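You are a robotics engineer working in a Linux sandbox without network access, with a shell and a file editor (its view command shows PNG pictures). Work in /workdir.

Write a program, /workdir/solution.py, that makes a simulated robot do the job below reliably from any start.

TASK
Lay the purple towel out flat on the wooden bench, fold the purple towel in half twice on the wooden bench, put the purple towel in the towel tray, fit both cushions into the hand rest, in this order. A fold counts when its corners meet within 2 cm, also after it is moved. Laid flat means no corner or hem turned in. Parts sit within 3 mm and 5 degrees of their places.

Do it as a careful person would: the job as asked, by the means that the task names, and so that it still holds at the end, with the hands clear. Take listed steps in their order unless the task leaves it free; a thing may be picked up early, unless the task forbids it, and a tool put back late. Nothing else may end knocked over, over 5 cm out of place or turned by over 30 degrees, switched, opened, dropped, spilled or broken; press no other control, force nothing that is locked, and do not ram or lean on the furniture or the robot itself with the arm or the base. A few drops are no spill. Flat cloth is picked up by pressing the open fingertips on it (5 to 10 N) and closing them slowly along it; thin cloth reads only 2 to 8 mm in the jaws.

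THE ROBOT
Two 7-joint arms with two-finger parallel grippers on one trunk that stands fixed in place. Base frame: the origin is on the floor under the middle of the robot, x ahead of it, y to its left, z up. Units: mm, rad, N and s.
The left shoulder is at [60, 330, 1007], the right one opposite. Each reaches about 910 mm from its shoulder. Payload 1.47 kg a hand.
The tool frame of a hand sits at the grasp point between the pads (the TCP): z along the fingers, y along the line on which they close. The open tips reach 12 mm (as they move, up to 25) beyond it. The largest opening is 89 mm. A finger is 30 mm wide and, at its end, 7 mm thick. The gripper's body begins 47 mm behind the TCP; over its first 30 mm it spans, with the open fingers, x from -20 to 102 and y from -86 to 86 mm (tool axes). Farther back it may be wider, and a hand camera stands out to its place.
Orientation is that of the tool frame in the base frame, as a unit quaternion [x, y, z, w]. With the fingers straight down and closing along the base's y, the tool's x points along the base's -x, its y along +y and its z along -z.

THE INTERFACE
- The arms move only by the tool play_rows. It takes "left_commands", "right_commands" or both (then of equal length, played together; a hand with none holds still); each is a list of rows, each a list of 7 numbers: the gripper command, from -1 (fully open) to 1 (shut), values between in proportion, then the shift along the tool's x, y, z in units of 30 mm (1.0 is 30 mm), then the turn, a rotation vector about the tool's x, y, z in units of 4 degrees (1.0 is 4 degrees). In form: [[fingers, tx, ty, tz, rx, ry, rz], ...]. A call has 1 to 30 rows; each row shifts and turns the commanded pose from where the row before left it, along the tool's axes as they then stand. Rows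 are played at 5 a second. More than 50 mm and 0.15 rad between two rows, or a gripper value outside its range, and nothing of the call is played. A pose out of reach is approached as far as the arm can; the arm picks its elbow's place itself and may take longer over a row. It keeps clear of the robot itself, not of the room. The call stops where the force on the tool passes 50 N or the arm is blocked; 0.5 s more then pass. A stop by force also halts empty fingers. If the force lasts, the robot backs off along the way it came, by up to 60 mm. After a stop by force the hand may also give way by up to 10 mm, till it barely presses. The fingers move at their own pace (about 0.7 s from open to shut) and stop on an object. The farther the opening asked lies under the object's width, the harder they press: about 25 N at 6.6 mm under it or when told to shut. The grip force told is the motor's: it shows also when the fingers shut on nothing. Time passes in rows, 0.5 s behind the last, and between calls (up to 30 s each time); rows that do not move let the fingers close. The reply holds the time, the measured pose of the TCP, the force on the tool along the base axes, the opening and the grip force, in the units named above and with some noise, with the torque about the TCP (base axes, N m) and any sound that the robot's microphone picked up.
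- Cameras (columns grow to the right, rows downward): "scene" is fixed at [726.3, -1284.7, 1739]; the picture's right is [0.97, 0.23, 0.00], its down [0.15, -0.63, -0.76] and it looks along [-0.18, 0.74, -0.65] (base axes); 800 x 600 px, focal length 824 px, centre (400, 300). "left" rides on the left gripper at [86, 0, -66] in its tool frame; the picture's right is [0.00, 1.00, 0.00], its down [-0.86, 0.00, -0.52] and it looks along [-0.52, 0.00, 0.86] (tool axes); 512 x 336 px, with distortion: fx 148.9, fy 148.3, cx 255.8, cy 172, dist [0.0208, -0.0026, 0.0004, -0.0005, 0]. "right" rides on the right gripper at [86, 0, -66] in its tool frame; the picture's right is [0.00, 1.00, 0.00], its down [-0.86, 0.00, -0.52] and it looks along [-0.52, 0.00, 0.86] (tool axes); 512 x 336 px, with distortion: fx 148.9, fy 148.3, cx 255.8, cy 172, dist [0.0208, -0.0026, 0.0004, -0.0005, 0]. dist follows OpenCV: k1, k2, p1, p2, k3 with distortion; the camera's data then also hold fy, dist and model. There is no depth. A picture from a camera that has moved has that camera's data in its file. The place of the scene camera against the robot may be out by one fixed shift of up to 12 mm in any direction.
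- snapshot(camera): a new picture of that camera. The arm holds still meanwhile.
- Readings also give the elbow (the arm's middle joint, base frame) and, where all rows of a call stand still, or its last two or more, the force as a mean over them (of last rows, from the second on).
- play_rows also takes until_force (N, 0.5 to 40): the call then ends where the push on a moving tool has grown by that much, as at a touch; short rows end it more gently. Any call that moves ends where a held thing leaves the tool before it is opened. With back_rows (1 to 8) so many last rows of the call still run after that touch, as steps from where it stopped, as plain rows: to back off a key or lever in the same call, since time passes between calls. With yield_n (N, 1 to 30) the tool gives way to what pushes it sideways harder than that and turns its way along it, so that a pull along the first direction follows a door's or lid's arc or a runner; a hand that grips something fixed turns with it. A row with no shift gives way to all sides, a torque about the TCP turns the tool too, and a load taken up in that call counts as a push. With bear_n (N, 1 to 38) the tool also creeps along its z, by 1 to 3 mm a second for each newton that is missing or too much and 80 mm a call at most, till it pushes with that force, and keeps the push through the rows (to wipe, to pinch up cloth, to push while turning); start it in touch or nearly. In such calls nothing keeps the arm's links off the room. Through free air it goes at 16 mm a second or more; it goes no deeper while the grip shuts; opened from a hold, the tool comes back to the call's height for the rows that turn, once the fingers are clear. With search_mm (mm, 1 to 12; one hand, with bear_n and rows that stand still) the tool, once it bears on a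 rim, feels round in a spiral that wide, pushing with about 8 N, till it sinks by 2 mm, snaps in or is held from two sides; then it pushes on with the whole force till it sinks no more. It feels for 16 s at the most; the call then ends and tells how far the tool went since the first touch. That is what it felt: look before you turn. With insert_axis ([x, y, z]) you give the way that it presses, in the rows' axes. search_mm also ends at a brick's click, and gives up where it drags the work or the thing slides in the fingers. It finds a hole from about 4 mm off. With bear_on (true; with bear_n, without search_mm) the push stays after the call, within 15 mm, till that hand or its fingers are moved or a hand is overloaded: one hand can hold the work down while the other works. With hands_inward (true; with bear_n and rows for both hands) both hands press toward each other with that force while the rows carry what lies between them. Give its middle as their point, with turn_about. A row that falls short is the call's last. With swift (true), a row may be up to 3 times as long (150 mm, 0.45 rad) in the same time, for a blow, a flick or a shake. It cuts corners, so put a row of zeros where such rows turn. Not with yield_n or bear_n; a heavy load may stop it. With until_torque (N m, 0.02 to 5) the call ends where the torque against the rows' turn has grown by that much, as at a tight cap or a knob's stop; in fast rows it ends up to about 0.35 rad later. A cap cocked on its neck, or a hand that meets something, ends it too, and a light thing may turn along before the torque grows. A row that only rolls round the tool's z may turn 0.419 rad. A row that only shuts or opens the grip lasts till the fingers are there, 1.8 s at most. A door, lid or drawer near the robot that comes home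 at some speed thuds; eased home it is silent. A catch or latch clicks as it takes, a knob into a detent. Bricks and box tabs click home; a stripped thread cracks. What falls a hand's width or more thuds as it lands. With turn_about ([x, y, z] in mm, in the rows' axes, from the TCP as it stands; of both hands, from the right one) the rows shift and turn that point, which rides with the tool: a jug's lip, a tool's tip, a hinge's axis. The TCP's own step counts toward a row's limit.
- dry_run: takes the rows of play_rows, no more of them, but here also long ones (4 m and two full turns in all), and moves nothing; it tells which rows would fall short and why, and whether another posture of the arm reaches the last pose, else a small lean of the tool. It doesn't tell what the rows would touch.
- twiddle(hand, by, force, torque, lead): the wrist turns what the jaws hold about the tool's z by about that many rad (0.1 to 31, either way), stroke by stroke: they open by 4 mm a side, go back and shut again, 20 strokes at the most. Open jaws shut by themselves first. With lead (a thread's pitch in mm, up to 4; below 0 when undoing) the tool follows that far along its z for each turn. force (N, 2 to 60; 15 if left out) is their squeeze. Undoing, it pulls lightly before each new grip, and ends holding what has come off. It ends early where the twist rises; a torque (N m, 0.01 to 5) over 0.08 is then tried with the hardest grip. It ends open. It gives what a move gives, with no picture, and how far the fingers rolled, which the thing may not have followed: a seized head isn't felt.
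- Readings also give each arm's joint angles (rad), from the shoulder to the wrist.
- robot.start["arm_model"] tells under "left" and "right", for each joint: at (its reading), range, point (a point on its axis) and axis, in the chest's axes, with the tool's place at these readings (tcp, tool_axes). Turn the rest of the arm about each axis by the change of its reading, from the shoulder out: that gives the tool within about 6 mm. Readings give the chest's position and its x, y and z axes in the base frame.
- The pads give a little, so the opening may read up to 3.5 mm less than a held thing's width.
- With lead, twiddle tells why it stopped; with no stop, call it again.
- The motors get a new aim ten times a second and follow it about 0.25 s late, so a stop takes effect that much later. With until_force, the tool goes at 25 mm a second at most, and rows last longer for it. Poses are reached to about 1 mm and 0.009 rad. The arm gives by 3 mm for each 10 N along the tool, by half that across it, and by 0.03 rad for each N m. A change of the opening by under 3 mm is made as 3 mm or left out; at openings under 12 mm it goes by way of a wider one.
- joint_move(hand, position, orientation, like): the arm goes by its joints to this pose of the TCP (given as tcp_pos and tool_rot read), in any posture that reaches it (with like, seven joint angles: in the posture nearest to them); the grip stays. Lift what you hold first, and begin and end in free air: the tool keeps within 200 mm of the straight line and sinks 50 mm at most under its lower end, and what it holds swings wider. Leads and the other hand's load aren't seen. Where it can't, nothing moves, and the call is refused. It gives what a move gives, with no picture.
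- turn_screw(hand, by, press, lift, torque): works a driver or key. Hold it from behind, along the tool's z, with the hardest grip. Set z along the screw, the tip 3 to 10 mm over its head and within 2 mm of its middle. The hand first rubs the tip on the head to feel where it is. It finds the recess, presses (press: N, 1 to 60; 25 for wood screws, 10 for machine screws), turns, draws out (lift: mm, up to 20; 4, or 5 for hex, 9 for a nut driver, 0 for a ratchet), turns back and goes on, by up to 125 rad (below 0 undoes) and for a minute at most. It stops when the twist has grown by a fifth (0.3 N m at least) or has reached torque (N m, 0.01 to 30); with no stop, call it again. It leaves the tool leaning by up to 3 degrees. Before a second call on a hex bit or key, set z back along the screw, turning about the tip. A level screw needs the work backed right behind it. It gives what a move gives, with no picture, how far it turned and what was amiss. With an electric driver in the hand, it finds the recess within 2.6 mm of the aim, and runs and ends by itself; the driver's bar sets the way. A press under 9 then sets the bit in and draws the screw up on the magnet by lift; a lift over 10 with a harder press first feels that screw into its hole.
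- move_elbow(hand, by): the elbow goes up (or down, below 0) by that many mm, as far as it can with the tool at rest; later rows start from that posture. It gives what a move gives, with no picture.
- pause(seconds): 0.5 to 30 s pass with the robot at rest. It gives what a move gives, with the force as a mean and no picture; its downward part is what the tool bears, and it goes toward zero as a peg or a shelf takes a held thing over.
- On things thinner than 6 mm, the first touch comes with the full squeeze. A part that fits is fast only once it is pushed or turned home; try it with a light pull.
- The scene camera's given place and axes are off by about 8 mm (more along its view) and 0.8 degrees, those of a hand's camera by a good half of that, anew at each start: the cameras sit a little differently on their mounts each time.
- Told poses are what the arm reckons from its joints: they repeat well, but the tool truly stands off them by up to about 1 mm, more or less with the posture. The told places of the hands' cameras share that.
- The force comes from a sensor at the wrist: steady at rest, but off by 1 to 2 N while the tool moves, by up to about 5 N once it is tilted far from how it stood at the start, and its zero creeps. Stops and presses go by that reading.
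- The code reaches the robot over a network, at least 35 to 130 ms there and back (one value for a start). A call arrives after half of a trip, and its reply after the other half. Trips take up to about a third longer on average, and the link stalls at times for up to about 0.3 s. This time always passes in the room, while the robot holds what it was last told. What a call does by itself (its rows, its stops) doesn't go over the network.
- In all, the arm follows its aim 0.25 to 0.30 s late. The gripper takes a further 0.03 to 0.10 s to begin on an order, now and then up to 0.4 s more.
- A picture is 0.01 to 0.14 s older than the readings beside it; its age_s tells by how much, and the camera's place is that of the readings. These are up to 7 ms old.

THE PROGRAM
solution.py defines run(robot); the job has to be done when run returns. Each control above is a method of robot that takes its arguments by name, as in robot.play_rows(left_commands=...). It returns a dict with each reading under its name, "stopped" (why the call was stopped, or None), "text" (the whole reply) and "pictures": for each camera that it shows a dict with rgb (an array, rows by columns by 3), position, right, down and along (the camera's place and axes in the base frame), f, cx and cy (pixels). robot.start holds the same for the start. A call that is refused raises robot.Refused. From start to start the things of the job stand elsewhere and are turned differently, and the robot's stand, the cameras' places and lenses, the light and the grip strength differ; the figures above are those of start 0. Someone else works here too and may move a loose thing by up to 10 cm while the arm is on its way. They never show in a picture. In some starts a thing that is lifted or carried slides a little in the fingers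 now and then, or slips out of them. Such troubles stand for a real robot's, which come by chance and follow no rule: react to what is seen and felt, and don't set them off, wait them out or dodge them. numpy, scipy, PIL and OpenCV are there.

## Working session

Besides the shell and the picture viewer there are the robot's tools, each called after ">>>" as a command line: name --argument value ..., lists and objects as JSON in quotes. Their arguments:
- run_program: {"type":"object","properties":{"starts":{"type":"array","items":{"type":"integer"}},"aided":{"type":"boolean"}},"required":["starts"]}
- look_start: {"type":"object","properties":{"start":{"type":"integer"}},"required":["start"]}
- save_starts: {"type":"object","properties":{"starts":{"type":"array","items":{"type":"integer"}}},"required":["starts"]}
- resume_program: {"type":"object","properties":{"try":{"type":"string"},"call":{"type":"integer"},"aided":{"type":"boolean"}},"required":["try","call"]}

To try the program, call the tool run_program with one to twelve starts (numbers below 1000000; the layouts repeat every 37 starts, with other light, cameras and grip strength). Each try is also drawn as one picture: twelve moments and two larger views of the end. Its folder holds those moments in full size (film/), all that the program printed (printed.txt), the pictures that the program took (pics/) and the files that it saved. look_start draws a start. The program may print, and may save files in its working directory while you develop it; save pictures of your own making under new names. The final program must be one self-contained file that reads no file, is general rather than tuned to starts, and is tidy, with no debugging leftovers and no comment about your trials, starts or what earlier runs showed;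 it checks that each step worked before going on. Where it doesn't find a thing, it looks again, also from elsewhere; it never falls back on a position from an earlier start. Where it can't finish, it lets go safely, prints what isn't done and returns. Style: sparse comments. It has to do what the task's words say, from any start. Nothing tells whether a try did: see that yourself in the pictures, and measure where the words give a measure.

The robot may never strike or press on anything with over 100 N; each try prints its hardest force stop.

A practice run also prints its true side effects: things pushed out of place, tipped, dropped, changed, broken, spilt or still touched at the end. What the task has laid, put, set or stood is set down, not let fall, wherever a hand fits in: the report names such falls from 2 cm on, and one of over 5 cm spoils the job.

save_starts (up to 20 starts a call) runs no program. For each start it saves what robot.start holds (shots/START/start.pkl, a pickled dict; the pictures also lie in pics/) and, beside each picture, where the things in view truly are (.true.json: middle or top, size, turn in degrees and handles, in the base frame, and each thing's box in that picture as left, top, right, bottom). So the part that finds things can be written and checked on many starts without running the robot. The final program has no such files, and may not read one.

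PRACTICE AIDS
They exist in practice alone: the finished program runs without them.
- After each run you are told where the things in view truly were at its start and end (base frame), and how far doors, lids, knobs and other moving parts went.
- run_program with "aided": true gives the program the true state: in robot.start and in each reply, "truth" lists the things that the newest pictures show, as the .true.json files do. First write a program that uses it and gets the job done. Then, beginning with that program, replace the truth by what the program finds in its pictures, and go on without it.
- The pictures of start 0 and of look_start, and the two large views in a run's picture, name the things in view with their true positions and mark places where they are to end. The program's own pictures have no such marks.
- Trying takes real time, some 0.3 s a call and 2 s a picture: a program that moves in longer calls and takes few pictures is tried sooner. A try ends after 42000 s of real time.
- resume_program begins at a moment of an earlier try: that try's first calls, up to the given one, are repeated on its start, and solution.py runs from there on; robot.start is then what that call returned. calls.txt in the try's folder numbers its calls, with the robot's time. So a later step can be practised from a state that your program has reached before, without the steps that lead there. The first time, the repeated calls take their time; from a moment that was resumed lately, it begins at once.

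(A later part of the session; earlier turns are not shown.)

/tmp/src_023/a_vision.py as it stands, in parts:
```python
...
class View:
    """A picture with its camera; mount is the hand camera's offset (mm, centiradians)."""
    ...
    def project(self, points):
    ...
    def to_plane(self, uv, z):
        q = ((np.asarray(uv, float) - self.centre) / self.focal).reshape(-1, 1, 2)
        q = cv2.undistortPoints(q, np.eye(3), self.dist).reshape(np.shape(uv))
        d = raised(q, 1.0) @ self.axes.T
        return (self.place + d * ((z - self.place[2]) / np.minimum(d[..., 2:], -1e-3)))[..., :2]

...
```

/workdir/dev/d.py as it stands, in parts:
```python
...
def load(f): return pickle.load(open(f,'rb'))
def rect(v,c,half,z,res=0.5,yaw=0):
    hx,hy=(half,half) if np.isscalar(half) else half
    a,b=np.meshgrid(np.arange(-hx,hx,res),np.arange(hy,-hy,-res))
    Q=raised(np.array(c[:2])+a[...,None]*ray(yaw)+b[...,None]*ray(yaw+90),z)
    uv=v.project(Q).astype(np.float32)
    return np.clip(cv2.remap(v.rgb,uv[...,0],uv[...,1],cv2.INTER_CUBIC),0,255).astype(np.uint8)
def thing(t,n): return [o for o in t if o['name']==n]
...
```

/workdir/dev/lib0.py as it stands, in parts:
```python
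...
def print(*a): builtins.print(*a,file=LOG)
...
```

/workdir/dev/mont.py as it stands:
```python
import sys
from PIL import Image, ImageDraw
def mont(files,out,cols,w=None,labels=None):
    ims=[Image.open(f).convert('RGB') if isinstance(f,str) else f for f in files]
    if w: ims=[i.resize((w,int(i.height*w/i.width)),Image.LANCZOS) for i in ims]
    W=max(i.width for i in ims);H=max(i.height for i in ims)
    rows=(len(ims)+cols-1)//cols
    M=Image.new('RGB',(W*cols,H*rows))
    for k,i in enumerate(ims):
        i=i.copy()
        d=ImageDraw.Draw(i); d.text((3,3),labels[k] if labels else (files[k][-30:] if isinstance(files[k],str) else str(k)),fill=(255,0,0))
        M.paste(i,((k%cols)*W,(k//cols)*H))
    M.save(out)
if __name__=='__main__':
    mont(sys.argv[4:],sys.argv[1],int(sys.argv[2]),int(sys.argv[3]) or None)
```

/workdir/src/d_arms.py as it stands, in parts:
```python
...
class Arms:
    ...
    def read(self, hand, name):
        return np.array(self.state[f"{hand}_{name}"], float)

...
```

```bash
cd /workdir && cat dev/fo.py dev/fa.py dev/d.py /tmp/m.py; python3 dev/fo.py 027; grep -h "^S \|^V " runs/027_start{0,3,5}/log.txt | cut -c1-150
```

```text
# fold errors: fo.py run...   fold 1: upper-lower at left, right; fold 2: layers 2,3,4 against 1
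import sys,re,glob,numpy as np
for r in sys.argv[1:]:
  for d in sorted(glob.glob('/workdir/runs/%s_start*'%r),key=lambda s:int(re.findall(r'start(\d+)',s)[0])):
    L=open(d+'/log.txt').read().split('\n'); order=None; out=''; last=None; w=''
    for i,l in enumerate(L[:-1]):
        if ' shut t=' in l: w=','.join(m for m in re.findall(r'w([\d.]+) g',l) if float(m)<80)
        if l.startswith('V '): out+=' '+l[2:].strip()[:1]+':'
        if ' look v' not in l and not l.startswith('R ') or not L[i+1].startswith('       T'): continue
        C=np.array(eval(re.search(r'\[\[.*\]\]',L[i+1]).group(0))); D=np.linalg.norm(C[:,None,:2]-C[:,:2],axis=-1)
        if last is not None and np.abs(C-last).max()<3: continue
        last=C
        if order is None and D[0,3]<45 and D[1,2]<45 and D[0,1]>350 and 'mate' in ''.join(L[i-14:i]):
            P=sorted([sorted(p,key=lambda k:C[k,2]) for p in ((0,3),(1,2))],key=lambda p:-C[p[0],1]); order=P[1]+P[0][::-1]
            out+=' F1 L%3d%4d R%3d%4d'%(*(C[P[0][1]]-C[P[0][0]])[:2],*(C[P[1][1]]-C[P[1][0]])[:2])
        elif order is not None and D.max()<170:
            m=np.array(eval(re.search(r'\[\(\[.*',l).group(0)),object)[:,0].tolist() if ' look v' in l else None
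            R=(C[order[1:]]-C[order[0]])[:,:2]
            if 'towel in tray' in l or l.startswith('R '): R=R[:,::-1]*(-1,1)
            out+=' w%s'%w+' (%s)=%d'%('|'.join('%d,%d'%tuple(x) for x in R),D.max())
        else: order=None
    print(d[14:].replace('start',''),out)
# fold anatomy: fa.py 1|2 run...
import sys,re,glob,numpy as np
np.set_printoptions(precision=1,suppress=True,linewidth=200)
def T(l): return np.array(eval(re.search(r'\[\[.*\]\]',l).group(0)),float)
def tcp(l,h):
    m=re.search(r' %s \[([^\]]*)\].*?w([\d.]+) g'%h,l); return np.array(m.group(1).split(),float),float(m.group(2))
rows=[]
for r in sys.argv[2:]:
  for d in sorted(glob.glob('/workdir/runs/%s_start*'%r),key=lambda s:int(re.findall(r'start(\d+)',s)[0])):
    L=open(d+'/log.txt').read().split('\n')
    for i,l in enumerate(L):
        if ' mid t=' not in l: continue
        two=L[i+3].startswith('* mate right'); 
        if two!=(sys.argv[1]=='1'): continue
        st={}
        for j in list(range(i-6,i+14)):
            m=re.match(r'\[\d+\] (\w+) t=',L[j]) if j<len(L)-1 else None
            if m and L[j+1].startswith('       T') and m.group(1) not in st and (j<=i)==(m.group(1) in('press','shut','mid')): st[m.group(1)]=(L[j],T(L[j+1]))
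        if not {'press','down','released','opened'}<=set(st): continue
        P0=st['press'][1]
        for k,h in enumerate('lr'[:1+two]):
            p,_=tcp(st['press'][0],h); q,w=tcp(st['down'][0],h); D=st['down'][1]; R=st['released'][1]; O=st['opened'][1]
            est=np.array(re.findall(r'\[([^\]]*)\]',L[i+2+k])[-1].split(),float)
            dist=np.linalg.norm(P0[:,:2]-p[:2],axis=1); mate=sorted(np.argsort(np.linalg.norm(st['mid'][1][:,:2]-est,axis=1))[:2-two],key=lambda c:P0[c,2])
            held=sorted(np.argsort(dist)[:2-two],key=lambda c:-P0[c,2])
            s='%s %s w%4.1f est%s tcp%s'%(d[14:].replace('start','').ljust(7),h,w,est-st['mid'][1][mate[0],:2],(q[:2]-D[mate[0],:2]).round())
            for c in held: s+=' flap%s open%s end%s'%((D[c]-q[:3]).round(),O[c,:2]-D[mate[0],:2],R[c,:2]-R[mate[0],:2])
            print(re.sub(r'\.(?=[ \]])','',s),'mv',(R[mate[0],:2]-st['mid'][1][mate[0],:2]).astype(int))
import sys,glob,pickle,os,json
sys.path.insert(0,'/workdir/dev')
for f in sorted(glob.glob('/workdir/src/[a-y]_*.py')): exec(compile(open(f).read(),f,'exec'))
P={}
def note(*a): pass
from PIL import Image
from mont import mont
np.set_printoptions(precision=2, suppress=True, linewidth=200)
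def load(f): return pickle.load(open(f,'rb'))
def rect(v,c,half,z,res=0.5,yaw=0):
    hx,hy=(half,half) if np.isscalar(half) else half
    a,b=np.meshgrid(np.arange(-hx,hx,res),np.arange(hy,-hy,-res))
    Q=raised(np.array(c[:2])+a[...,None]*ray(yaw)+b[...,None]*ray(yaw+90),z)
    uv=v.project(Q).astype(np.float32)
    return np.clip(cv2.remap(v.rgb,uv[...,0],uv[...,1],cv2.INTER_CUBIC),0,255).astype(np.uint8)
def thing(t,n): return [o for o in t if o['name']==n]
def draw(t,truth=None,size=None,extra=()):
    pl=t.plan; im=np.clip(pl.rgb,0,255).astype(np.uint8)
    k=1.0
    im=np.ascontiguousarray(im[::-1,::-1]); H,W=im.shape[:2]
    def px(p): q=(np.array(p[:2])-pl.low)/pl.cell; return int(round(W-1-q[1])),int(round(H-1-q[0]))
    for p in t.line[::2]:
        x,y=px(p); im[np.clip(y,0,H-1),np.clip(x,0,W-1)]=(255,0,0)
    for tp in t.tips:
        cv2.circle(im,px(tp.point),3,(0,255,0),1)
        if tp.sure>0.2: cv2.line(im,px(tp.point),px(tp.point+tp.hems[tp.long]*60*tp.sure),(0,160,0),3)
        cv2.putText(im,'%.2f %d'%(tp.grade,tp.angle),tuple(np.add(px(tp.point+tp.out*18),(-25,0)).tolist()),0,0.4,(0,0,0),1,cv2.LINE_AA)
        cv2.putText(im,'%d %d'%tuple(tp.runs),tuple(np.add(px(tp.point+tp.out*18),(-25,12)).tolist()),0,0.35,(0,0,120),1,cv2.LINE_AA)
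    if truth:
        for o in thing(truth,'purple towel'):
            for i,c in enumerate(o['own_corners']):
                cv2.drawMarker(im,px(c),(0,0,255),cv2.MARKER_CROSS,7); cv2.putText(im,str(i),px(c),0,0.4,(0,255,255),1)
    for p in extra: cv2.circle(im,px(p),12,(255,255,0),4)
    return Image.fromarray(im)
__name__='x'
exec(open('/workdir/dev/mock.py').read())
P.update(short2=9,power=2)
for py,dx in ((35,0),(20,25),(110,0)):
    m,c=fresh(py); k=Folder(c); C=np.array([[425,200],[425,-200],[705,-200],[705,200.]])+(dx,py)
    mv=c.move; tr=c.trace
    if py==40:
        c.move=lambda w,*a,**k:(print(np.array(w['left'])[-2:] if np.ndim(w['left'])>1 else w['left']),mv(w,*a,**k))[1]
        c.trace=lambda w,o:(print('T',w['left'][[0,1,-1]],o),tr(w,o))[1]
    k.fold_forward(C); report(m,'fold1'); m.reset(); C[2:,0]=565+dx; m.held=10; k.fold_across(C); report(m,'fold2'); C[[0,3],1]=py
    c.move=mv; c.trace=tr
    m.reset(); m.held=15; k.carry(C,Box((400,-400),8,TRAY[:2],22)); report(m,'carry')
027_0  F1 L  2  -6 R  7   0
027_3  F1 L  7   0 R  9   0 w13.6 (8,1|6,14|-1,20)=21 7:
027_5  F1 L  0 -12 R  2   1 w9.7 (1,0|5,-4|-2,14)=19 9:
027_8  F1 L  8  -3 R  6   1 w8.3 (7,0|6,10|-2,18)=20 9:
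027_12  F1 L -7  -7 R  9  -3 w12.4 (6,-5|3,-3|6,7)=12 7:
027_13  F1 L  7  -7 R 17   1 w12.0 (12,0|9,14|0,19)=22 7:
027_14  F1 L 20  -4 R 13   8 w9.5 (13,8|24,2|7,13)=24 7:
027_19  F1 L 10  -2 R  4   4 w12.4 (4,4|6,8|-3,14)=14 7:
027_21  F1 L  3  -8 R 10   4 w8.4 (7,-2|3,-4|-3,5)=12 9:
027_23 
027_24  F1 L 28   1 R  5   8 w8.0 (5,9|32,-4|-1,17)=39 7:
027_34  F1 L  7  -5 R 20   0 w11.8 (20,-1|10,11|1,19)=27 7:
V 75 0
S down spread 21 at [ 410. -154.] [[8, 1], [6, 13], [-1, 20]] z [5, 12, 21, 24] top 41.0
S shut spread 22 at [ 412. -153.] [[8, 0], [5, 12], [-1, 20]] z [5, 12, 20, 24] top 51.0
S turned spread 31 at [414. -44.] [[4, -7], [14, 2], [23, 17]] z [4, 12, 20, 24] top 70.0
S gate spread 37 at [ 306. -183.] [[2, -16], [11, -4], [23, 15]] z [4, 11, 15, 13] top 118.0
S over spread 35 at [ 296. -308.] [[4, -25], [11, -15], [22, 5]] z [9, 15, 20, 19] top 118.0
S in spread 34 at [ 295. -310.] [[-2, -26], [10, -21], [25, -6]] z [10, 15, 25, 28] top 58.0
S opened spread 33 at [ 295. -310.] [[-2, -26], [9, -22], [24, -6]] z [10, 15, 25, 28] top 44.0
S released spread 33 at [ 295. -310.] [[-2, -26], [9, -22], [24, -6]] z [10, 15, 25, 28] top 44.0
S last spread 33 at [ 295. -310.] [[-2, -26], [9, -22], [24, -6]] z [10, 15, 25, 28] top 44.0
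S end spread 33 at [ 295. -310.] [[-2, -26], [9, -22], [24, -6]] z [10, 15, 25, 28] top 44.0
V 90 0
S down spread 19 at [ 418. -160.] [[1, 0], [5, -4], [-2, 14]] z [3, 9, 13, 29] top 35.0
S shut spread 21 at [ 427. -162.] [[2, 0], [6, -5], [-4, 13]] z [3, 9, 13, 29] top 59.0
S turned spread 21 at [425. -53.] [[0, -1], [-2, -4], [10, 13]] z [3, 9, 14, 27] top 76.0
S gate spread 38 at [ 301. -283.] [[7, -11], [3, -6], [14, 26]] z [3, 12, 11, 11] top 138.0
S over spread 36 at [ 296. -405.] [[3, -17], [-1, -10], [14, 17]] z [7, 16, 15, 15] top 139.0
S in spread 36 at [ 290. -390.] [[0, -18], [-4, -7], [16, 14]] z [7, 14, 16, 27] top 65.0
S opened spread 35 at [ 289. -389.] [[0, -18], [-4, -7], [16, 13]] z [7, 14, 15, 27] top 45.0
S released spread 35 at [ 289. -389.] [[0, -18], [-4, -7], [16, 13]] z [7, 14, 15, 26] top 45.0
S last spread 35 at [ 289. -389.] [[0, -18], [-4, -7], [16, 13]] z [7, 14, 15, 26] top 45.0
S end spread 35 at [ 289. -389.] [[0, -18], [-4, -7], [16, 13]] z [7, 14, 15, 26] top 45.0
```

```bash
cd /workdir && python3 /tmp/v2.py; python3 dev/fa.py 1 027; python3 dev/fa.py 2 027
```

```text
1l [[-1.3 -2.9 -2.7 -2.2 -3.3 -3.1 -1.2 -3.8 -2.4 -1.1 -4.6]
 [ 0.  -1.6  3.8 -0.4  3.  -1.5 -3.2  0.2  0.3 -1.8 -0.8]] [-2.6 -0.2] [1.1 2. ]
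1r [[-3.  -0.3 -1.7  0.5 -1.6 -1.2 -2.1 -0.2 -0.8 -1.6 -2.3]
 [ 3.8 -2.2 -0.9 -1.7 -1.3 -2.6 -1.1 -1.9 -4.3 -4.7 -2.1]] [-1.3 -1.7] [1.  2.1]
_start0/ [ 9.3 -0.6] white 0 stripe-top 85.4 stripe-third 99.4  stripe-tcp 56.0 lean 15
_start12 [ 0.5 -4.9] white 1 stripe-top 99.1 stripe-third 109.1  stripe-tcp 76.0 lean 20
_start13 [ 2.5 -3.3] white 1 stripe-top 102.7 stripe-third 107.7  stripe-tcp 73.5 lean 9
_start14 [ 5.1 -0.1] white 1 stripe-top 81.9 stripe-third 92.9  stripe-tcp 50.5 lean 18
_start19 [ 2.2 -0.6] white 1 stripe-top 111.4 stripe-third 117.4  stripe-tcp 80.5 lean 16
_start21 [ 0.4 -1.3] white 1 stripe-top 102.2 stripe-third 111.2  stripe-tcp 69.5 lean 13
_start24 [-1.7 -3.1] white 1 stripe-top 92.9 stripe-third 71.9  stripe-tcp 47.5 lean 15
_start3/ [ 0.9 -3.8] white 1 stripe-top 102.7 stripe-third 108.7  stripe-tcp 85.0 lean 22
_start34 [ 3.6 -2.9] white 1 stripe-top 103.1 stripe-third 111.1  stripe-tcp 84.0 lean 22
_start5/ [-2.8 -2.7] white 1 stripe-top 95.8 stripe-third 113.8  stripe-tcp 74.0 lean 15
_start8/ [ 4.8 -4.1] white 1 stripe-top 101.4 stripe-third 109.4  stripe-tcp 81.0 lean 22
2l [[ 9.3  0.5  2.5  5.1  2.2  0.4 -1.7  0.9  3.6 -2.8  4.8]
 [-0.6 -4.9 -3.3 -0.1 -0.6 -1.3 -3.1 -3.8 -2.9 -2.7 -4.1]] [ 2.3 -2.5] [3.2 1.5]
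027_0   l w 4.4 est[-3.1 -1 ] tcp[ 26 -21] flap[ 11  11 -24] open[ 2 -6] end[ 2 -6] mv [12  1]
027_0   r w 3.6 est[-5.2  1.5] tcp[28 13] flap[ 4 -4 -9] open[6 0] end[7 0] mv [-1  3]
027_3   l w 4.4 est[-6.9  1.5] tcp[ 28 -16] flap[  6  12 -12] open[4 1] end[7 0] mv [2 1]
027_3   r w 5.3 est[-3.9  0.2] tcp[33 13] flap[ 10 -12 -22] open[9 0] end[9 0] mv [-5  2]
027_5   l w 3.6 est[-5.7  0.4] tcp[ 30 -26] flap[  7   9 -16] open[ -1 -13] end[  0 -12] mv [4 8]
027_5   r w 4.4 est[-3.1 -2 ] tcp[31  7] flap[ 10 -12 -23] open[1 2] end[2 1] mv [-2  7]
027_12  l w 4.4 est[-7.5  1.8] tcp[ 17 -18] flap[  9  12 -17] open[-11  -8] end[-7 -7] mv [12  0]
027_12  r w 5.2 est[-3  -0.6] tcp[31 10] flap[  9 -10 -22] open[ 8 -4] end[ 9 -3] mv [-1  2]
027_13  l w 4.4 est[-7.2  1.7] tcp[ 35 -13] flap[ 3  2 -7] open[ 5 -7] end[ 7 -7] mv [-2  0]
027_13  r w 4.0 est[-1   0.1] tcp[32 16] flap[ 12 -13 -25] open[16 -1] end[17  1] mv [-3 -1]
027_14  l w 5.9 est[-5.2 -0.4] tcp[ 35 -20] flap[ 10  12 -22] open[20 -4] end[20 -4] mv [0 0]
027_14  r w 3.6 est[-2.3 -0.1] tcp[28 14] flap[ 2 -6 -6] open[14  7] end[13  8] mv [ 2 -1]
027_19  l w 4.0 est[-7.3  1 ] tcp[ 32 -17] flap[  5   3 -10] open[ 9 -1] end[10 -2] mv [1 1]
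027_19  r w 4.0 est[-4.6 -0.5] tcp[29 14] flap[-1  1  0] open[4 4] end[4 4] mv [-1  1]
027_21  l w 4.3 est[-4.6 -1.4] tcp[ 38 -20] flap[ 11  14 -23] open[-24 -18] end[ 3 -8] mv [-47  -6]
027_21  r w 4.0 est[-2.6 -1.3] tcp[30 14] flap[ 10  -7 -22] open[17  4] end[10  4] mv [7 0]
027_24  l w 3.6 est[-3.8 -0.3] tcp[ 36 -19] flap[ 10  12 -23] open[28  1] end[28  1] mv [1 0]
027_24  r w 3.2 est[-5.5  0.9] tcp[18 15] flap[ 3 -5 -9] open[4 8] end[5 8] mv [9 1]
027_0   l w 9.2 est[ -2  -14.8] tcp[31 27] flap[-30   8 -12] open[ -2 -16] end[ -1 -16] flap[-26  16 -25] open[-5 -2] end[-4 -2] mv [-3  4]
027_3   l w13.6 est[-0.1 -9 ] tcp[32 37] flap[-25  10  -6] open[ 5 13] end[ 6 14] flap[-27  23 -14] open[-2 19] end[-1 20] mv [ 0 -2]
027_5   l w 7.6 est[-2  -9.5] tcp[30 37] flap[-17  -3   6] open[ 1 -3] end[ 5 -4] flap[-28  10 -19] open[-6 15] end[-2 14] mv [-5  2]
027_8   l w 7.5 est[-0.8 -8 ] tcp[30 38] flap[-22   1   7] open[ 6 10] end[ 6 10] flap[-18  10 -10] open[-2 18] end[-2 18] mv [0 0]
027_12  l w11.6 est[  1.8 -10.4] tcp[36 29] flap[-26  -3   6] open[ 3 -4] end[ 3 -3] flap[-22  11 -16] open[6 6] end[6 7] mv [0 6]
027_13  l w 8.1 est[  2.3 -10.3] tcp[30 48] flap[-17  -2   5] open[10 14] end[ 9 14] flap[-29   8 -22] open[ 1 19] end[ 0 19] mv [ 2 -4]
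027_14  l w 7.6 est[ 1.9 -0.9] tcp[34 44] flap[-7 -1  8] open[24  2] end[24  2] flap[-27   8 -18] open[ 7 13] end[ 7 13] mv [-1  4]
027_19  l w12.4 est[ 0.2 -6.7] tcp[30 44] flap[-20   1   2] open[7 7] end[6 8] flap[-21   7  -8] open[-2 13] end[-3 14] mv [ 1 -2]
027_21  l w 7.2 est[  2.2 -13.8] tcp[24 38] flap[-24  -7   7] open[ 3 -4] end[ 3 -4] flap[-29   4 -21] open[-3  5] end[-3  5] mv [0 2]
027_24  l w 6.9 est[-2.7 -4.7] tcp[29 40] flap[5 1 4] open[33 -3] end[32 -4] flap[-31  10 -22] open[-3 21] end[-1 17] mv [-3  3]
027_34  l w11.5 est[  0.7 -12.4] tcp[33 36] flap[-18  -2   4] open[11  9] end[10 11] flap[-30  14 -21] open[ 2 17] end[ 1 19] mv [ 0 -2]
```

```bash
cd /workdir && sed -n 8,50p /tmp/src_023/h_fold.py; grep -n -A12 "def let_go" /tmp/src_023/g_cloth.py; python3 dev/fa.py 1 023 022 021 | cut -c1-120
```

```text
class Folder(Cloth):
    """Folds the towel twice and lays it in its tray."""

    def fold(self, grips, depth, inset, layers, short):
        """Carries each corner in an arc to its mate; grips gives corner, mate and the lifted hem's way for each hand."""
        cell, bites = self.cell, {}
        for hand, (corner, mate, hem) in grips.items():
            bite = bites[hand] = Bite(corner + hem * inset, unit(mate - corner), depth, 2 * (layers - 1))
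            bite.turn = wrist_turn(hand, bite.spot, bite.turn, near=bearing(-hem) if len(grips) == 2 else None)
        if not self.pinch(bites, layers):
            return False

        def arc(goals, angles):
            return {hand: [cell.over(bite.spot + (goals[hand] - bite.spot) * (1 - np.cos(a)) / 2,
                                     0.4 * norm(goals[hand] - bite.spot) * np.sin(a) + layers * (3 + 10.5 * a / np.pi),
                                     bite.turn) for a in np.radians(angles)] for hand, bite in bites.items()}

        goals = {hand: mate + hem * inset - bites[hand].still * (depth + short) for hand, (_, mate, hem) in grips.items()}
        cell.move(arc(goals, [22, 45, 68, 90]), 30)
        note("mid")  # dev
        for hand, (_, mate, hem) in grips.items():
            goals[hand] += corner_in(cell.picture(hand), cell.top + 4 * layers, mate, [bites[hand].still, -hem]) - mate
            keep("mid%d%s" % (layers, hand), (DEV["pic"], DEV["truth"], cell.mount[hand], mate, hem))  # dev
            note("mate", hand, mate, goals[hand] + bites[hand].still * (depth + short) - hem * inset)  # dev
        if len(goals) == 2:
            middle, along = (goals["left"] + goals["right"]) / 2, unit(goals["left"] - goals["right"])
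            goals = {hand: middle + along * (side * (LONG / 2 - inset + 1) - P.get("pre", (0, 0))[hand == "right"]) for hand, side in SIDE.items()}
            goals["left"][0] += P.get("bias", 0)  # dev
        cell.move(arc(goals, [112, 135, 158, 180]), 30)
        note("down")  # dev
        self.let_go({hand: -bite.still for hand, bite in bites.items()}, 30)
        return True

    def fold_forward(self, corners):
        near_left, near_right, far_right, far_left = corners
        hem = unit(far_right - far_left)
        self.middle = (corners.mean(0) + corners[:2].mean(0)) / 2
        return self.fold({"left": (far_left, near_left, hem), "right": (far_right, near_right, -hem)}, 36, 18, 1, 5)

    def fold_across(self, corners):
        near_left, near_right, _, far_left = corners
        self.middle = (corners.mean(0) + corners[1:3].mean(0)) / 2
        return self.fold({"left": (near_left, near_right, unit(far_left - near_left))}, P.get("bite2", 46), 30, 2, P.get("short2", 5))
63:    def let_go(self, sides, wipe=0):
64-        """Opens away from the side on which the cloth lies; with wipe, the finger there tips the loose flap over as it rises."""
65-        cell = self.cell
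66-        cell.sweep(sides, min(map(cell.width, sides)), 50)
67-        note("opened")  # dev
68-        cell.move({hand: [shifted(cell.at(hand), raised(-unit(side) * wipe * out, up)) for out, up in ((0, 16), (0.9, 24), (1, 75))]
69-                   for hand, side in sides.items()}, 26)
70-        note("released")  # dev
71-
72-    def misses(self, tip):
73-        return sum(norm(tip.point - 25 * tip.out - spot) < 25 for spot in self.missed)
74-
75-    def strain(self, hand, tip):
023_6   l w 4.4 est[-5.3 -1.1] tcp[ 33 -17] flap[  0  11 -15] open[-5 -4] end[-3 -3] mv [ 7 -1]
023_6   r w 5.2 est[-4.1 -0.6] tcp[37 15] flap[  2  -3 -24] open[2 2] end[2 2] mv [0 0]
023_9   l w 4.8 est[-6.9  0.6] tcp[ 29 -13] flap[  1  15 -24] open[-10   4] end[-7  4] mv [ 8 -2]
023_9   r w 4.8 est[-3.6  0.2] tcp[38 14] flap[  2  -5 -25] open[3 2] end[3 2] mv [0 0]
023_10  l w 4.8 est[-9  -0.1] tcp[ 27 -17] flap[  2  10 -26] open[-12  -5] end[-8 -6] mv [6 0]
023_10  r w 4.0 est[-3.2 -1 ] tcp[39 10] flap[-0  2  0] open[ 0 -4] end[ 4 -4] mv [-5  0]
023_15  l w 5.2 est[-5.9 -0.9] tcp[ 36 -21] flap[ 1  7 -8] open[-3 -3] end[-1 -3] mv [3 1]
023_15  r w 3.2 est[-3  -1.9] tcp[40 10] flap[-0 -0 -7] open[3 3] end[3 2] mv [-1  1]
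023_16  l w 4.4 est[-8.7  1.8] tcp[ 52 -14] flap[  2  11 -25] open[ 11 -14] end[-7 -7] mv [-21  -5]
023_16  r w 3.6 est[-4.6 -1.2] tcp[32  8] flap[ -0 -12 -20] open[ 5 -4] end[ 8 -4] mv [2 1]
023_17  l w 6.1 est[-6.6 -0.4] tcp[ 30 -17] flap[  2  13 -21] open[-11   0] end[-7  0] mv [ 6 -1]
023_17  r w 4.7 est[-4.5 -2.2] tcp[38 10] flap[  1 -14 -23] open[-4 -2] end[ 0 -3] mv [-5  2]
023_20  l w 4.3 est[-11.1   3.9] tcp[ 27 -16] flap[  1   5 -12] open[ 6 -3] end[ 4 -1] mv [-6 -1]
023_20  r w 4.7 est[-3.3 -1.2] tcp[39 11] flap[  1 -14 -25] open[ 2 -1] end[ 4 -3] mv [-4  2]
023_26  l w 4.3 est[-7  1] tcp[ 43 -19] flap[  1  12 -22] open[-3  0] end[-5 -1] mv [2 1]
023_26  r w 4.1 est[-1.5  0.6] tcp[42  7] flap[  2 -11 -27] open[5 3] end[ 3 -1] mv [1 6]
023_27  l w 4.9 est[-6   0.5] tcp[ 36 -22] flap[  1  16 -26] open[-1 -4] end[ 1 -3] mv [2 0]
023_27  r w 3.5 est[-4.1 -1.5] tcp[36 10] flap[-0 -8 -9] open[13  2] end[14  2] mv [0 0]
023_28  l w 4.8 est[-5.2 -1.3] tcp[ 30 -20] flap[ -0  10 -14] open[-12  -7] end[-5 -3] mv [ 4 -1]
023_28  r w 3.8 est[-3.1 -1.8] tcp[51  8] flap[  0 -11  -4] open[ 8 19] end[-13   5] mv [-22  10]
023_29  l w 4.8 est[-7.5 -0.1] tcp[ 27 -19] flap[  1  11 -21] open[-16  -2] end[-10  -2] mv [ 4 -1]
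023_29  r w 4.1 est[-3.8 -1.9] tcp[36  8] flap[-0  8 -4] open[-2 -1] end[-1 -2] mv [-1  2]
023_31  l w 4.4 est[-4.6 -0.6] tcp[ 30 -20] flap[  0   6 -25] open[-5 -6] end[-3 -5] mv [10  1]
023_31  r w 3.5 est[-3.6  1.3] tcp[39 12] flap[  1 -10  -9] open[3 1] end[4 0] mv [-1  2]
022_0   l w 4.4 est[-3.6  2.8] tcp[ 34 -15] flap[  1  12 -25] open[-4 -4] end[-4 -3] mv [3 0]
022_0   r w 2.7 est[-4.1 -0.1] tcp[43  6] flap[-0 -5 -2] open[21 -6] end[12 -1] mv [-6  5]
022_6   l w 4.0 est[-4.5 -2.2] tcp[ 34 -28] flap[  1  12 -16] open[ 17 -12] end[ 2 -5] mv [-5 -5]
022_6   r w 3.6 est[-4.4 -0.8] tcp[37 -1] flap[  0 -11 -18] open[ 4 -9] end[  6 -10] mv [-1  5]
022_10  l w 6.4 est[-7   1.6] tcp[ 39 -24] flap[  2   9 -17] open[-6 -9] end[-13 -12] mv [-2 -2]
022_10  r w 4.4 est[-3.9 -0.1] tcp[39  7] flap[  1 -10 -26] open[ 1 -4] end[ 1 -4] mv [-1  1]
022_11  l w 4.8 est[-4.2  1.8] tcp[ 37 -14] flap[  1  10 -24] open[-4  4] end[0 3] mv [-4  1]
022_11  r w 4.4 est[-2.6 -0.5] tcp[39 16] flap[  1 -12 -25] open[-3 14] end[-1  7] mv [-2  7]
022_15  l w 5.2 est[-5.5 -2.2] tcp[ 32 -28] flap[  1   5 -10] open[ -8 -11] end[ -5 -10] mv [1 0]
022_15  r w 4.0 est[-2.2 -1.3] tcp[37 12] flap[  1  -8 -26] open[-3 -1] end[ 2 -3] mv [-4  2]
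022_17  l w 3.2 est[-6.4 -0.2] tcp[ 26 -25] flap[1 7 4] open[-11 -13] end[-10 -13] mv [6 0]
022_17  r w 2.9 est[-4.6 -2 ] tcp[40  5] flap[ 1 -6 -6] open[ 6 -6] end[ 7 -7] mv [-5  1]
022_26  l w 4.9 est[-6.6  1 ] tcp[ 38 -28] flap[  1  17 -21] open[ -9 -12] end[-15 -13] mv [-3  0]
022_26  r w 3.2 est[-1.2 -1.3] tcp[37  7] flap[-0 -6 -2] open[ 9 -7] end[11 -8] mv [1 1]
022_27  l w 4.9 est[-6.8  1 ] tcp[ 27 -17] flap[  1  13 -21] open[-14   0] end[-10  -1] mv [3 0]
022_27  r w 5.9 est[-4.7 -2.5] tcp[37 11] flap[  1  -8 -26] open[0 0] end[2 0] mv [-2  0]
022_28  l w 4.8 est[-10.9   2.5] tcp[ 19 -22] flap[  1  15 -21] open[-22  -5] end[-12  -7] mv [0 2]
022_28  r w 4.5 est[-3.8 -2.3] tcp[39 11] flap[-0 -2  1] open[ 1 -5] end[ 2 -6] mv [-2  1]
022_29  l w 4.3 est[-5.7  0.3] tcp[ 43 -22] flap[  2  12 -25] open[  1 -24] end[-22 -16] mv [-10  -4]
022_29  r w 4.8 est[-4.8 -3 ] tcp[38  4] flap[  1  -6 -19] open[ 4 -8] end[ 4 -8] mv [-2  0]
022_31  l w 4.4 est[-7.6  2.5] tcp[ 32 -29] flap[  2  12 -26] open[-12 -25] end[-33 -15] mv [-4 -1]
022_31  r w 4.0 est[-4.4 -0.6] tcp[40  4] flap[  1 -13 -19] open[  8 -13] end[  8 -12] mv [-2  0]
```

```bash
cd /workdir && cat > /tmp/v3.py <<'EOF'
exec(open('/workdir/dev/d.py').read())
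ims=[];labs=[]
for f in sorted(glob.glob('/workdir/runs/027*/p*_stack.pkl')):
    p,t,m=load(f); v=View(p,m); C=np.array(thing(t,'purple towel')[0]['own_corners'],float)
    c=C.mean(0); im=rect(v,c,45,757,0.3,0)
    for k in np.argsort(C[:,2]):
        q=v.to_plane(v.project(C[k]+(0,0,0)),757)-c[:2]
        cv2.circle(im,(int((q[0]+45)/0.3),int((45-q[1])/0.3)),2,(255,0,0),-1)
    ims.append(Image.fromarray(im)); labs.append(f[17:25]+f[-13:-10])
print(len(ims))
mont(ims,'/workdir/view/a.png',6,260,labs)
EOF
python3 /tmp/v3.py
```

```text
20
```

View /workdir/view/a.png

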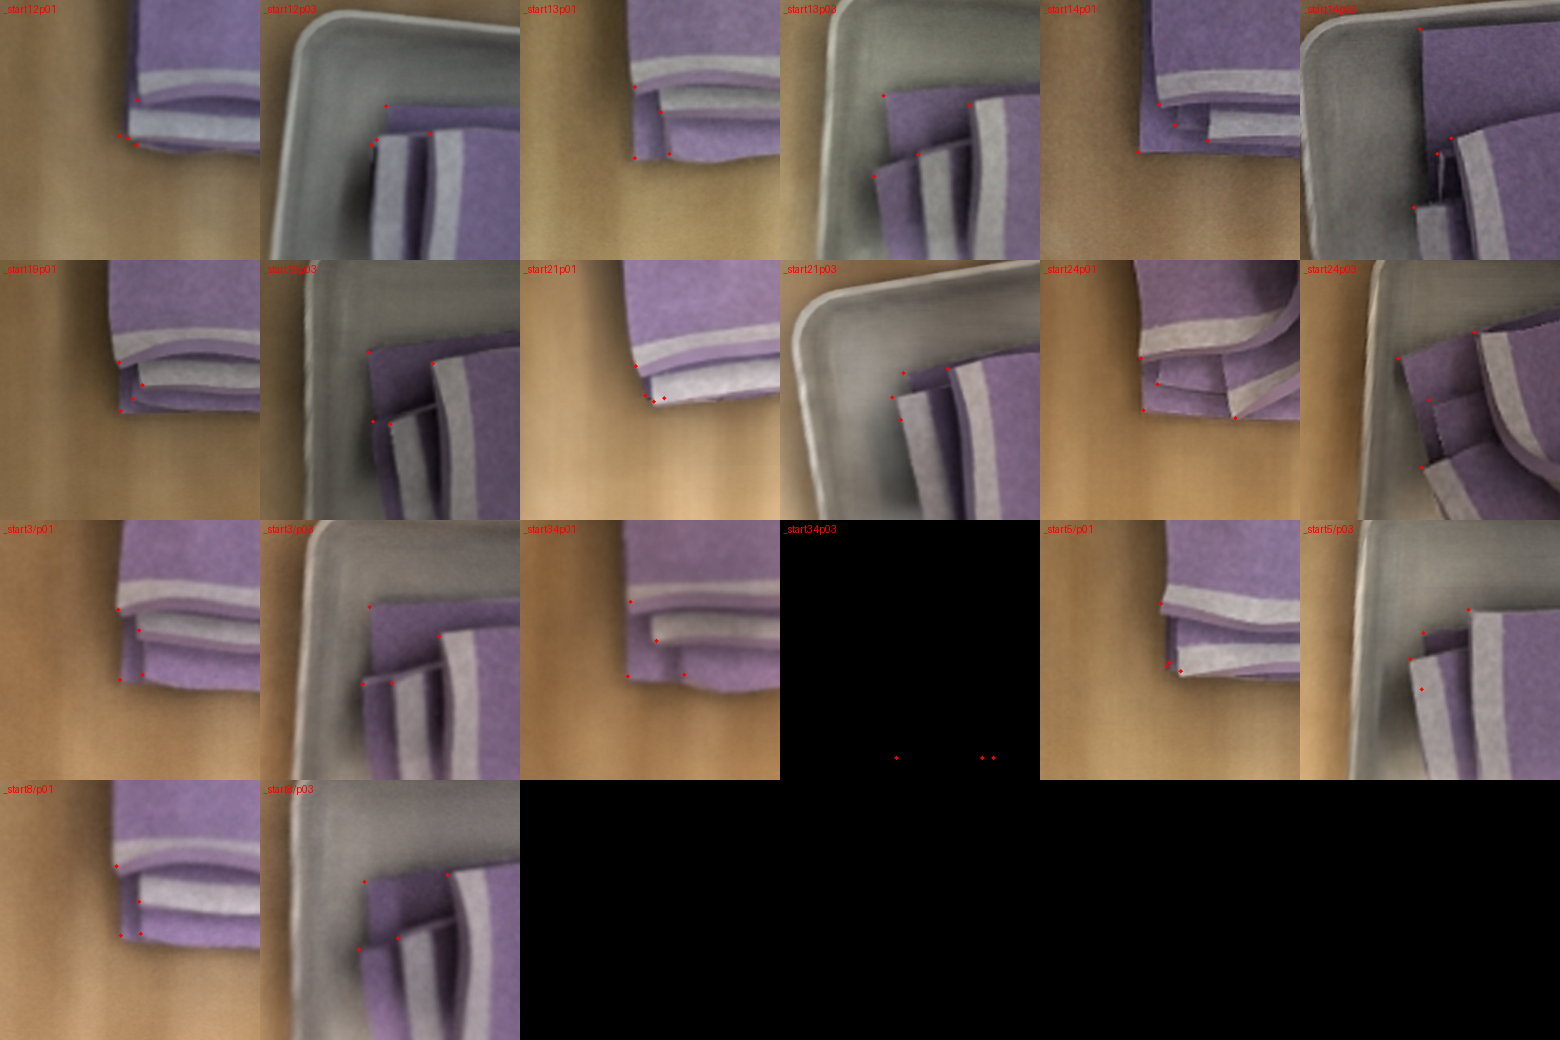

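```bash
cd /workdir && cat /tmp/v1.py; cat > /tmp/v4.py <<'EOF'
exec(open('/workdir/dev/d.py').read())
ims=[];labs=[]
for s in (14,24,21,3):
  for tag in ('shut','down','opened','released'):
    f=glob.glob('/workdir/runs/027_start%d/c*_%s1l.pkl'%(s,tag))[-1]
    p,t,m,at=load(f)
    ims.append(Image.fromarray(p['rgb'][120:336,136:376])); labs.append('%d %s'%(s,tag))
mont(ims,'/workdir/view/a.png',4,330,labs)
EOF
python3 /tmp/v4.py
```

```text
exec(open('/workdir/dev/d.py').read())
ims=[];labs=[]
for d in sys.argv[2:]:
  for tag in ('press','shut','down','opened','released'):
    f=sorted(glob.glob('/workdir/runs/%s/c*_%s%s.pkl'%(d,tag,sys.argv[1])))[-1]
    p,t,m,at=load(f); v=View(p,m); im=np.ascontiguousarray(p['rgb'])
    for q in thing(t,'purple towel')[0]['own_corners']:
        u=v.project(np.array(q,float)); cv2.circle(im,(int(u[0]),int(u[1])),2,(255,0,0),-1)
    ims.append(Image.fromarray(im[60:280,126:386])); labs.append(d[9:]+' '+tag)
mont(ims,'/workdir/view/a.png',5,300,labs)
```

View /workdir/view/a.png

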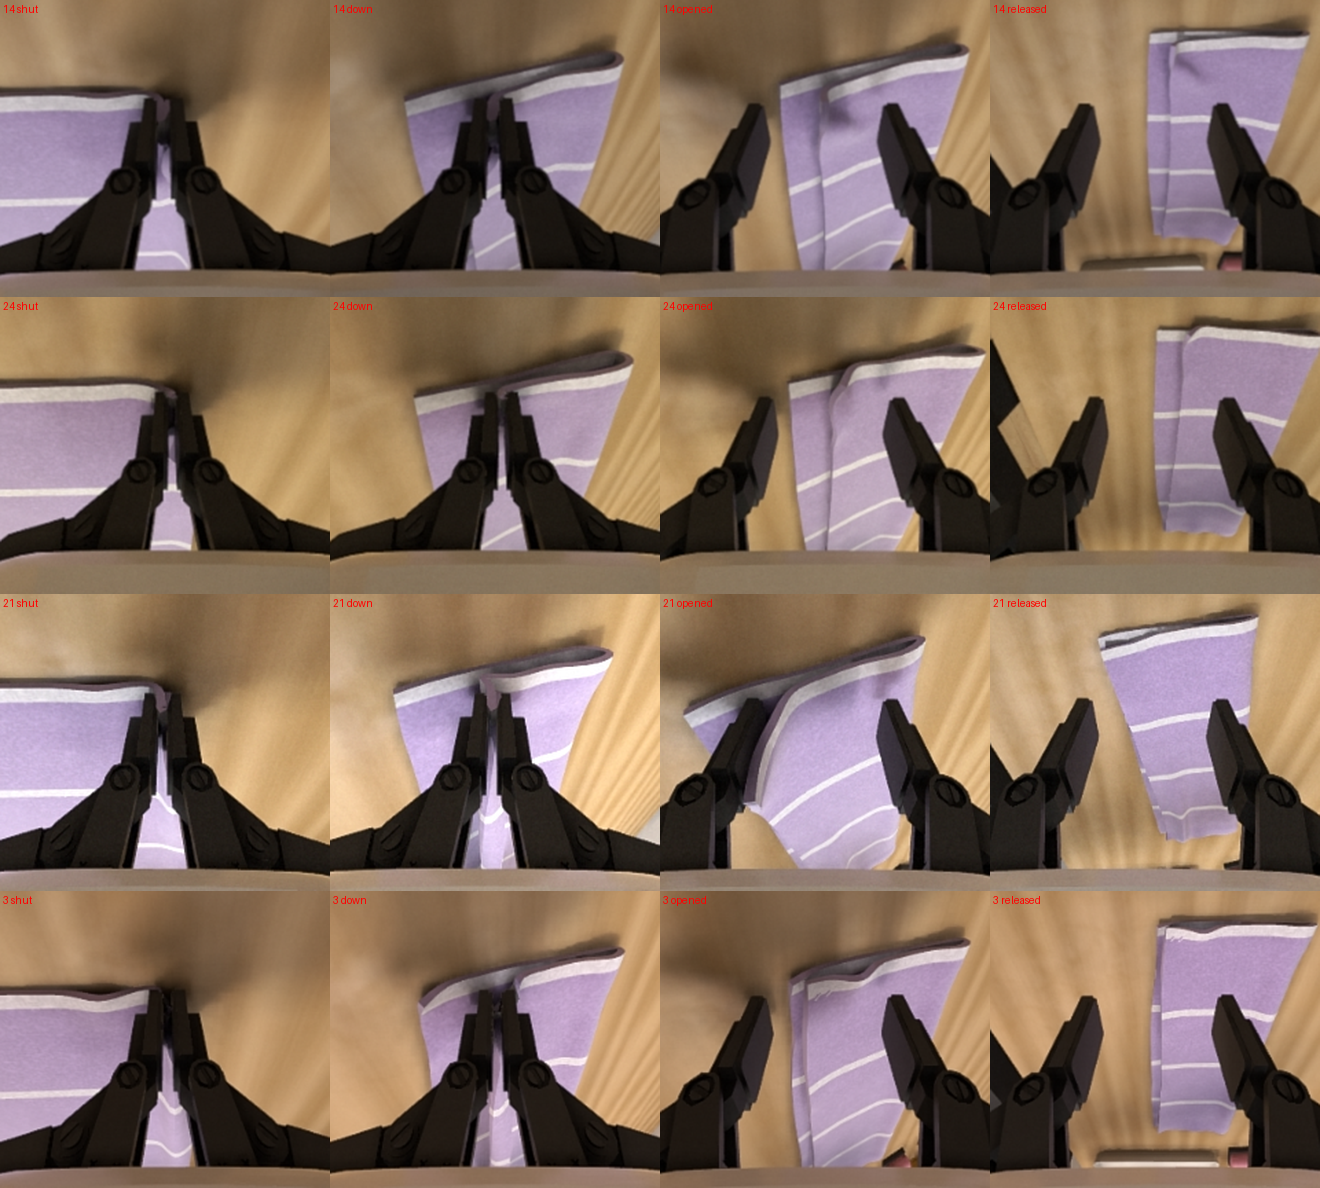

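```bash
cd /workdir && cp -r src /tmp/src_027 && grep -n "spread\|hand on" runs/027_start23/log.txt | cut -c1-220 | head -12; cat dev/mock.py dev/decide.py
```

```text
30:* spread [(array([588.3,  14.6]), 96, 39, True, 45), (array([ 497.5, -102.3]), 43, 30, True, 17)] 400.0 False
53:* spread [(array([452.9, 148.2]), -131, 86, True, 45), (array([478.8,  14.1]), -62, -45, True, 17)] 400.0 True
66:   TXT[50] ['stopped in row 5 (right hand): the force on the tool passed its limit at 55 N (the readings are from after the stop) (hand on the other arm); the commanded pose is now the measured one']
94:* spread [(array([388.1,  -7.6]), -73, 0, True, 17), (array([ 477.5, -139.1]), -2, -133, True, 45)] 400.0 True
116:* spread [(array([660. ,  27.6]), 132, -25, True, 17), (array([ 665.6, -129.8]), 38, 7, True, 45)] 400.0 False
140:* spread [(array([674.9,   7.4]), 107, 0, True, 17), (array([ 672.8, -144.2]), 41, 4, True, 45)] 400.0 False
163:* spread [(array([654.7,   4.3]), 118, -11, True, 17), (array([ 671.4, -139.3]), 50, -5, True, 45)] 400.0 False
exec(open('/workdir/dev/d.py').read())
np.set_printoptions(precision=0, suppress=True, linewidth=200, legacy='1.25')
DEV={'pic':None,'truth':None}
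def keep(*a): pass
close_up=snap=shot=note_towel=keep_pic=keep
class Mock:
    class Refused(Exception): pass
    def __init__(s):
        s.start=load('/workdir/shots/0/start.pkl'); s.st=dict(s.start); s.held=4.0; s.reset(); s.turn={h:0. for h in HANDS}; s.slip=None
    def reset(s): s.slack={h:1e9 for h in HANDS}; s.near=1e9; s.rows=0; s.roll=0; s.ymax=0; s.low=1e9
    def snapshot(s,camera): return {'pictures':{camera:s.start['pictures'][camera]}}
    def joint_move(s,**k): return s.st
    move_elbow=joint_move
    def play_rows(s,**k):
        s.st=dict(s.st,stopped=None); n=max(len(k.get(h+'_commands',[])) for h in HANDS); assert 1<=n<=30
        for i in range(n):
            s.rows+=1; W={}
            for h in HANDS:
                R=Rotation.from_quat(s.st[h+'_tool_rot']); p=np.array(s.st[h+'_tcp_pos'])
                if h+'_commands' in k:
                    r=np.array(k[h+'_commands'][i]); assert norm(r[1:4])*30<=50 and np.radians(norm(r[4:])*4)<=0.15,r
                    p=p+R.apply(r[1:4]*30); R=R*Rotation.from_rotvec(r[4:]*4,degrees=True)
                    s.st[h+'_tcp_pos']=p; s.st[h+'_tool_rot']=R.as_quat()
                    s.st[h+'_gripper_width']=max((1-r[0])/2*89,0 if s.slip==h and p[2]>900 else s.held)
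                M=R.as_matrix(); s.turn[h]+=wrap(bearing(M[:2,0])-s.turn[h]); roll=s.turn[h]-heading(h,p)
                s.st[h+'_joint angles']=[0,0,0,0,0,0,np.radians(roll)*SIDE[h]]; s.roll=max(s.roll,abs(roll))
                s.slack[h]=min(s.slack[h],slack(h,s.cell.at(h))); slack(h,s.cell.at(h))<5 and print(h,s.cell.at(h)); W[h]=np.array([p,p-100*M[:,2],p-247*M[:,2],p+M@LENS])
                s.low=min(s.low,min((p+M@[a*15,b*(s.st[h+'_gripper_width']/2+7),tip_length(s.st[h+'_gripper_width'])])[2] for a in (-1,1) for b in (-1,1)))
            s.near=min(s.near,norm(W['left'][:,None]-W['right']).min()); s.ymax=max(s.ymax,W['left'][2,1])
        return s.st
def fresh(py=0):
    m=Mock(); c=Cell(m); m.cell=c; c.top=740.; c.place[1]=py; c.swivel=lambda h:0
    for h in HANDS: m.turn[h]=c.at(h)[3]
    c.look('left',(480,50),380); m.reset(); return m,c
def report(m,*a): print(*a,'slack',[int(v) for v in m.slack.values()],'near %d rows %d roll %d ymax %d low %d'%(m.near,m.rows,m.roll,m.ymax,m.low))
if __name__=='__main__':
  for f in sys.argv[1:]:
    p,t,mm=load(f); tw=towel_in(View(p,mm),745)
    for py,slip in ((0,None),(110,None),(0,'left'),(0,'right')):
        m,c=fresh(py); k=Folder(c); k.heaped=f.endswith('01.pkl'); m.slip=slip
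        k.open_up(tw); report(m,f[5:],py,slip,k.spreads)
  for py in (0,110):
    m,c=fresh(py); k=Folder(c); C=np.array([[425,200],[425,-200],[705,-200],[705,200.]])+(0,py)
    k.fold_forward(C); report(m,'fold1'); m.reset(); C[2:,0]=565; k.fold_across(C); report(m,'fold2'); C[[0,3],1]=py
    for mid in ((378,-354),(506,-558),(378,-558),(506,-354)):
        m.reset(); m.held=15; k.carry(C,Box(mid,8,TRAY[:2],22)); report(m,'carry',mid)
exec(open('/workdir/dev/d.py').read())
np.set_printoptions(precision=0, suppress=True, linewidth=200, legacy='1.25')
class Stop(Exception): pass
OUT=[]
def note(tag,*a):
    if a and tag!='sides': OUT.append(tag+(str(int(a[-2]))+' '+str([x[1:3] for x in a[0]]) if tag=='spread' else '')+('F' if tag=='spread' and a[-1] else '^' if tag=='drag' and not a[-1] else ''))
cell=Cell.__new__(Cell); cell.top=740.; cell.place=np.array([565.,50])
ims=[];labs=[]
for d in sys.argv[1:]:
  for f in (sorted(glob.glob(d+'/v[0-9][0-9].pkl')) if not d.endswith('.pkl') else [d]):
    p,t,m=load(f)
    if isinstance(m,tuple): m=m[0]
    tw=towel_in(View(p,m),745)
    if tw.area<0.31*112000: continue
    c=Cloth(cell); c.heaped=False
    def pinch(b,*a): raise Stop
    c.pinch=pinch
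    tips=[]; OUT.clear()
    if flat(tw) is not None: OUT.append('FLAT')
    else:
        e=c.best_edge(tw); tips=e[0] if e else [c.best_tip(tw)]
        try: c.spread(tw,*e) if e else c.drag(tw,tips[0])
        except Stop: pass
    im=draw(tw,t,extra=[x.point for x in tips]+[tips[0].point+3] if tips else []); k=Image.new('RGB',(520,420)); k.paste(im,((520-im.width)//2,(420-im.height)//2)); ims.append(k); labs.append(f[5:-4]+' '+' '.join(OUT))
mont(ims,'/workdir/view/a.png',8,240,labs)
```

```bash
cd /workdir && sed -i 's/mont(ims,.\/workdir\/view\/a.png.,8,240,labs)/mont(ims,"\/workdir\/view\/a.png",4,390,labs)/' dev/decide.py && python3 dev/decide.py runs/027_start23
```

```text
(no output)
```

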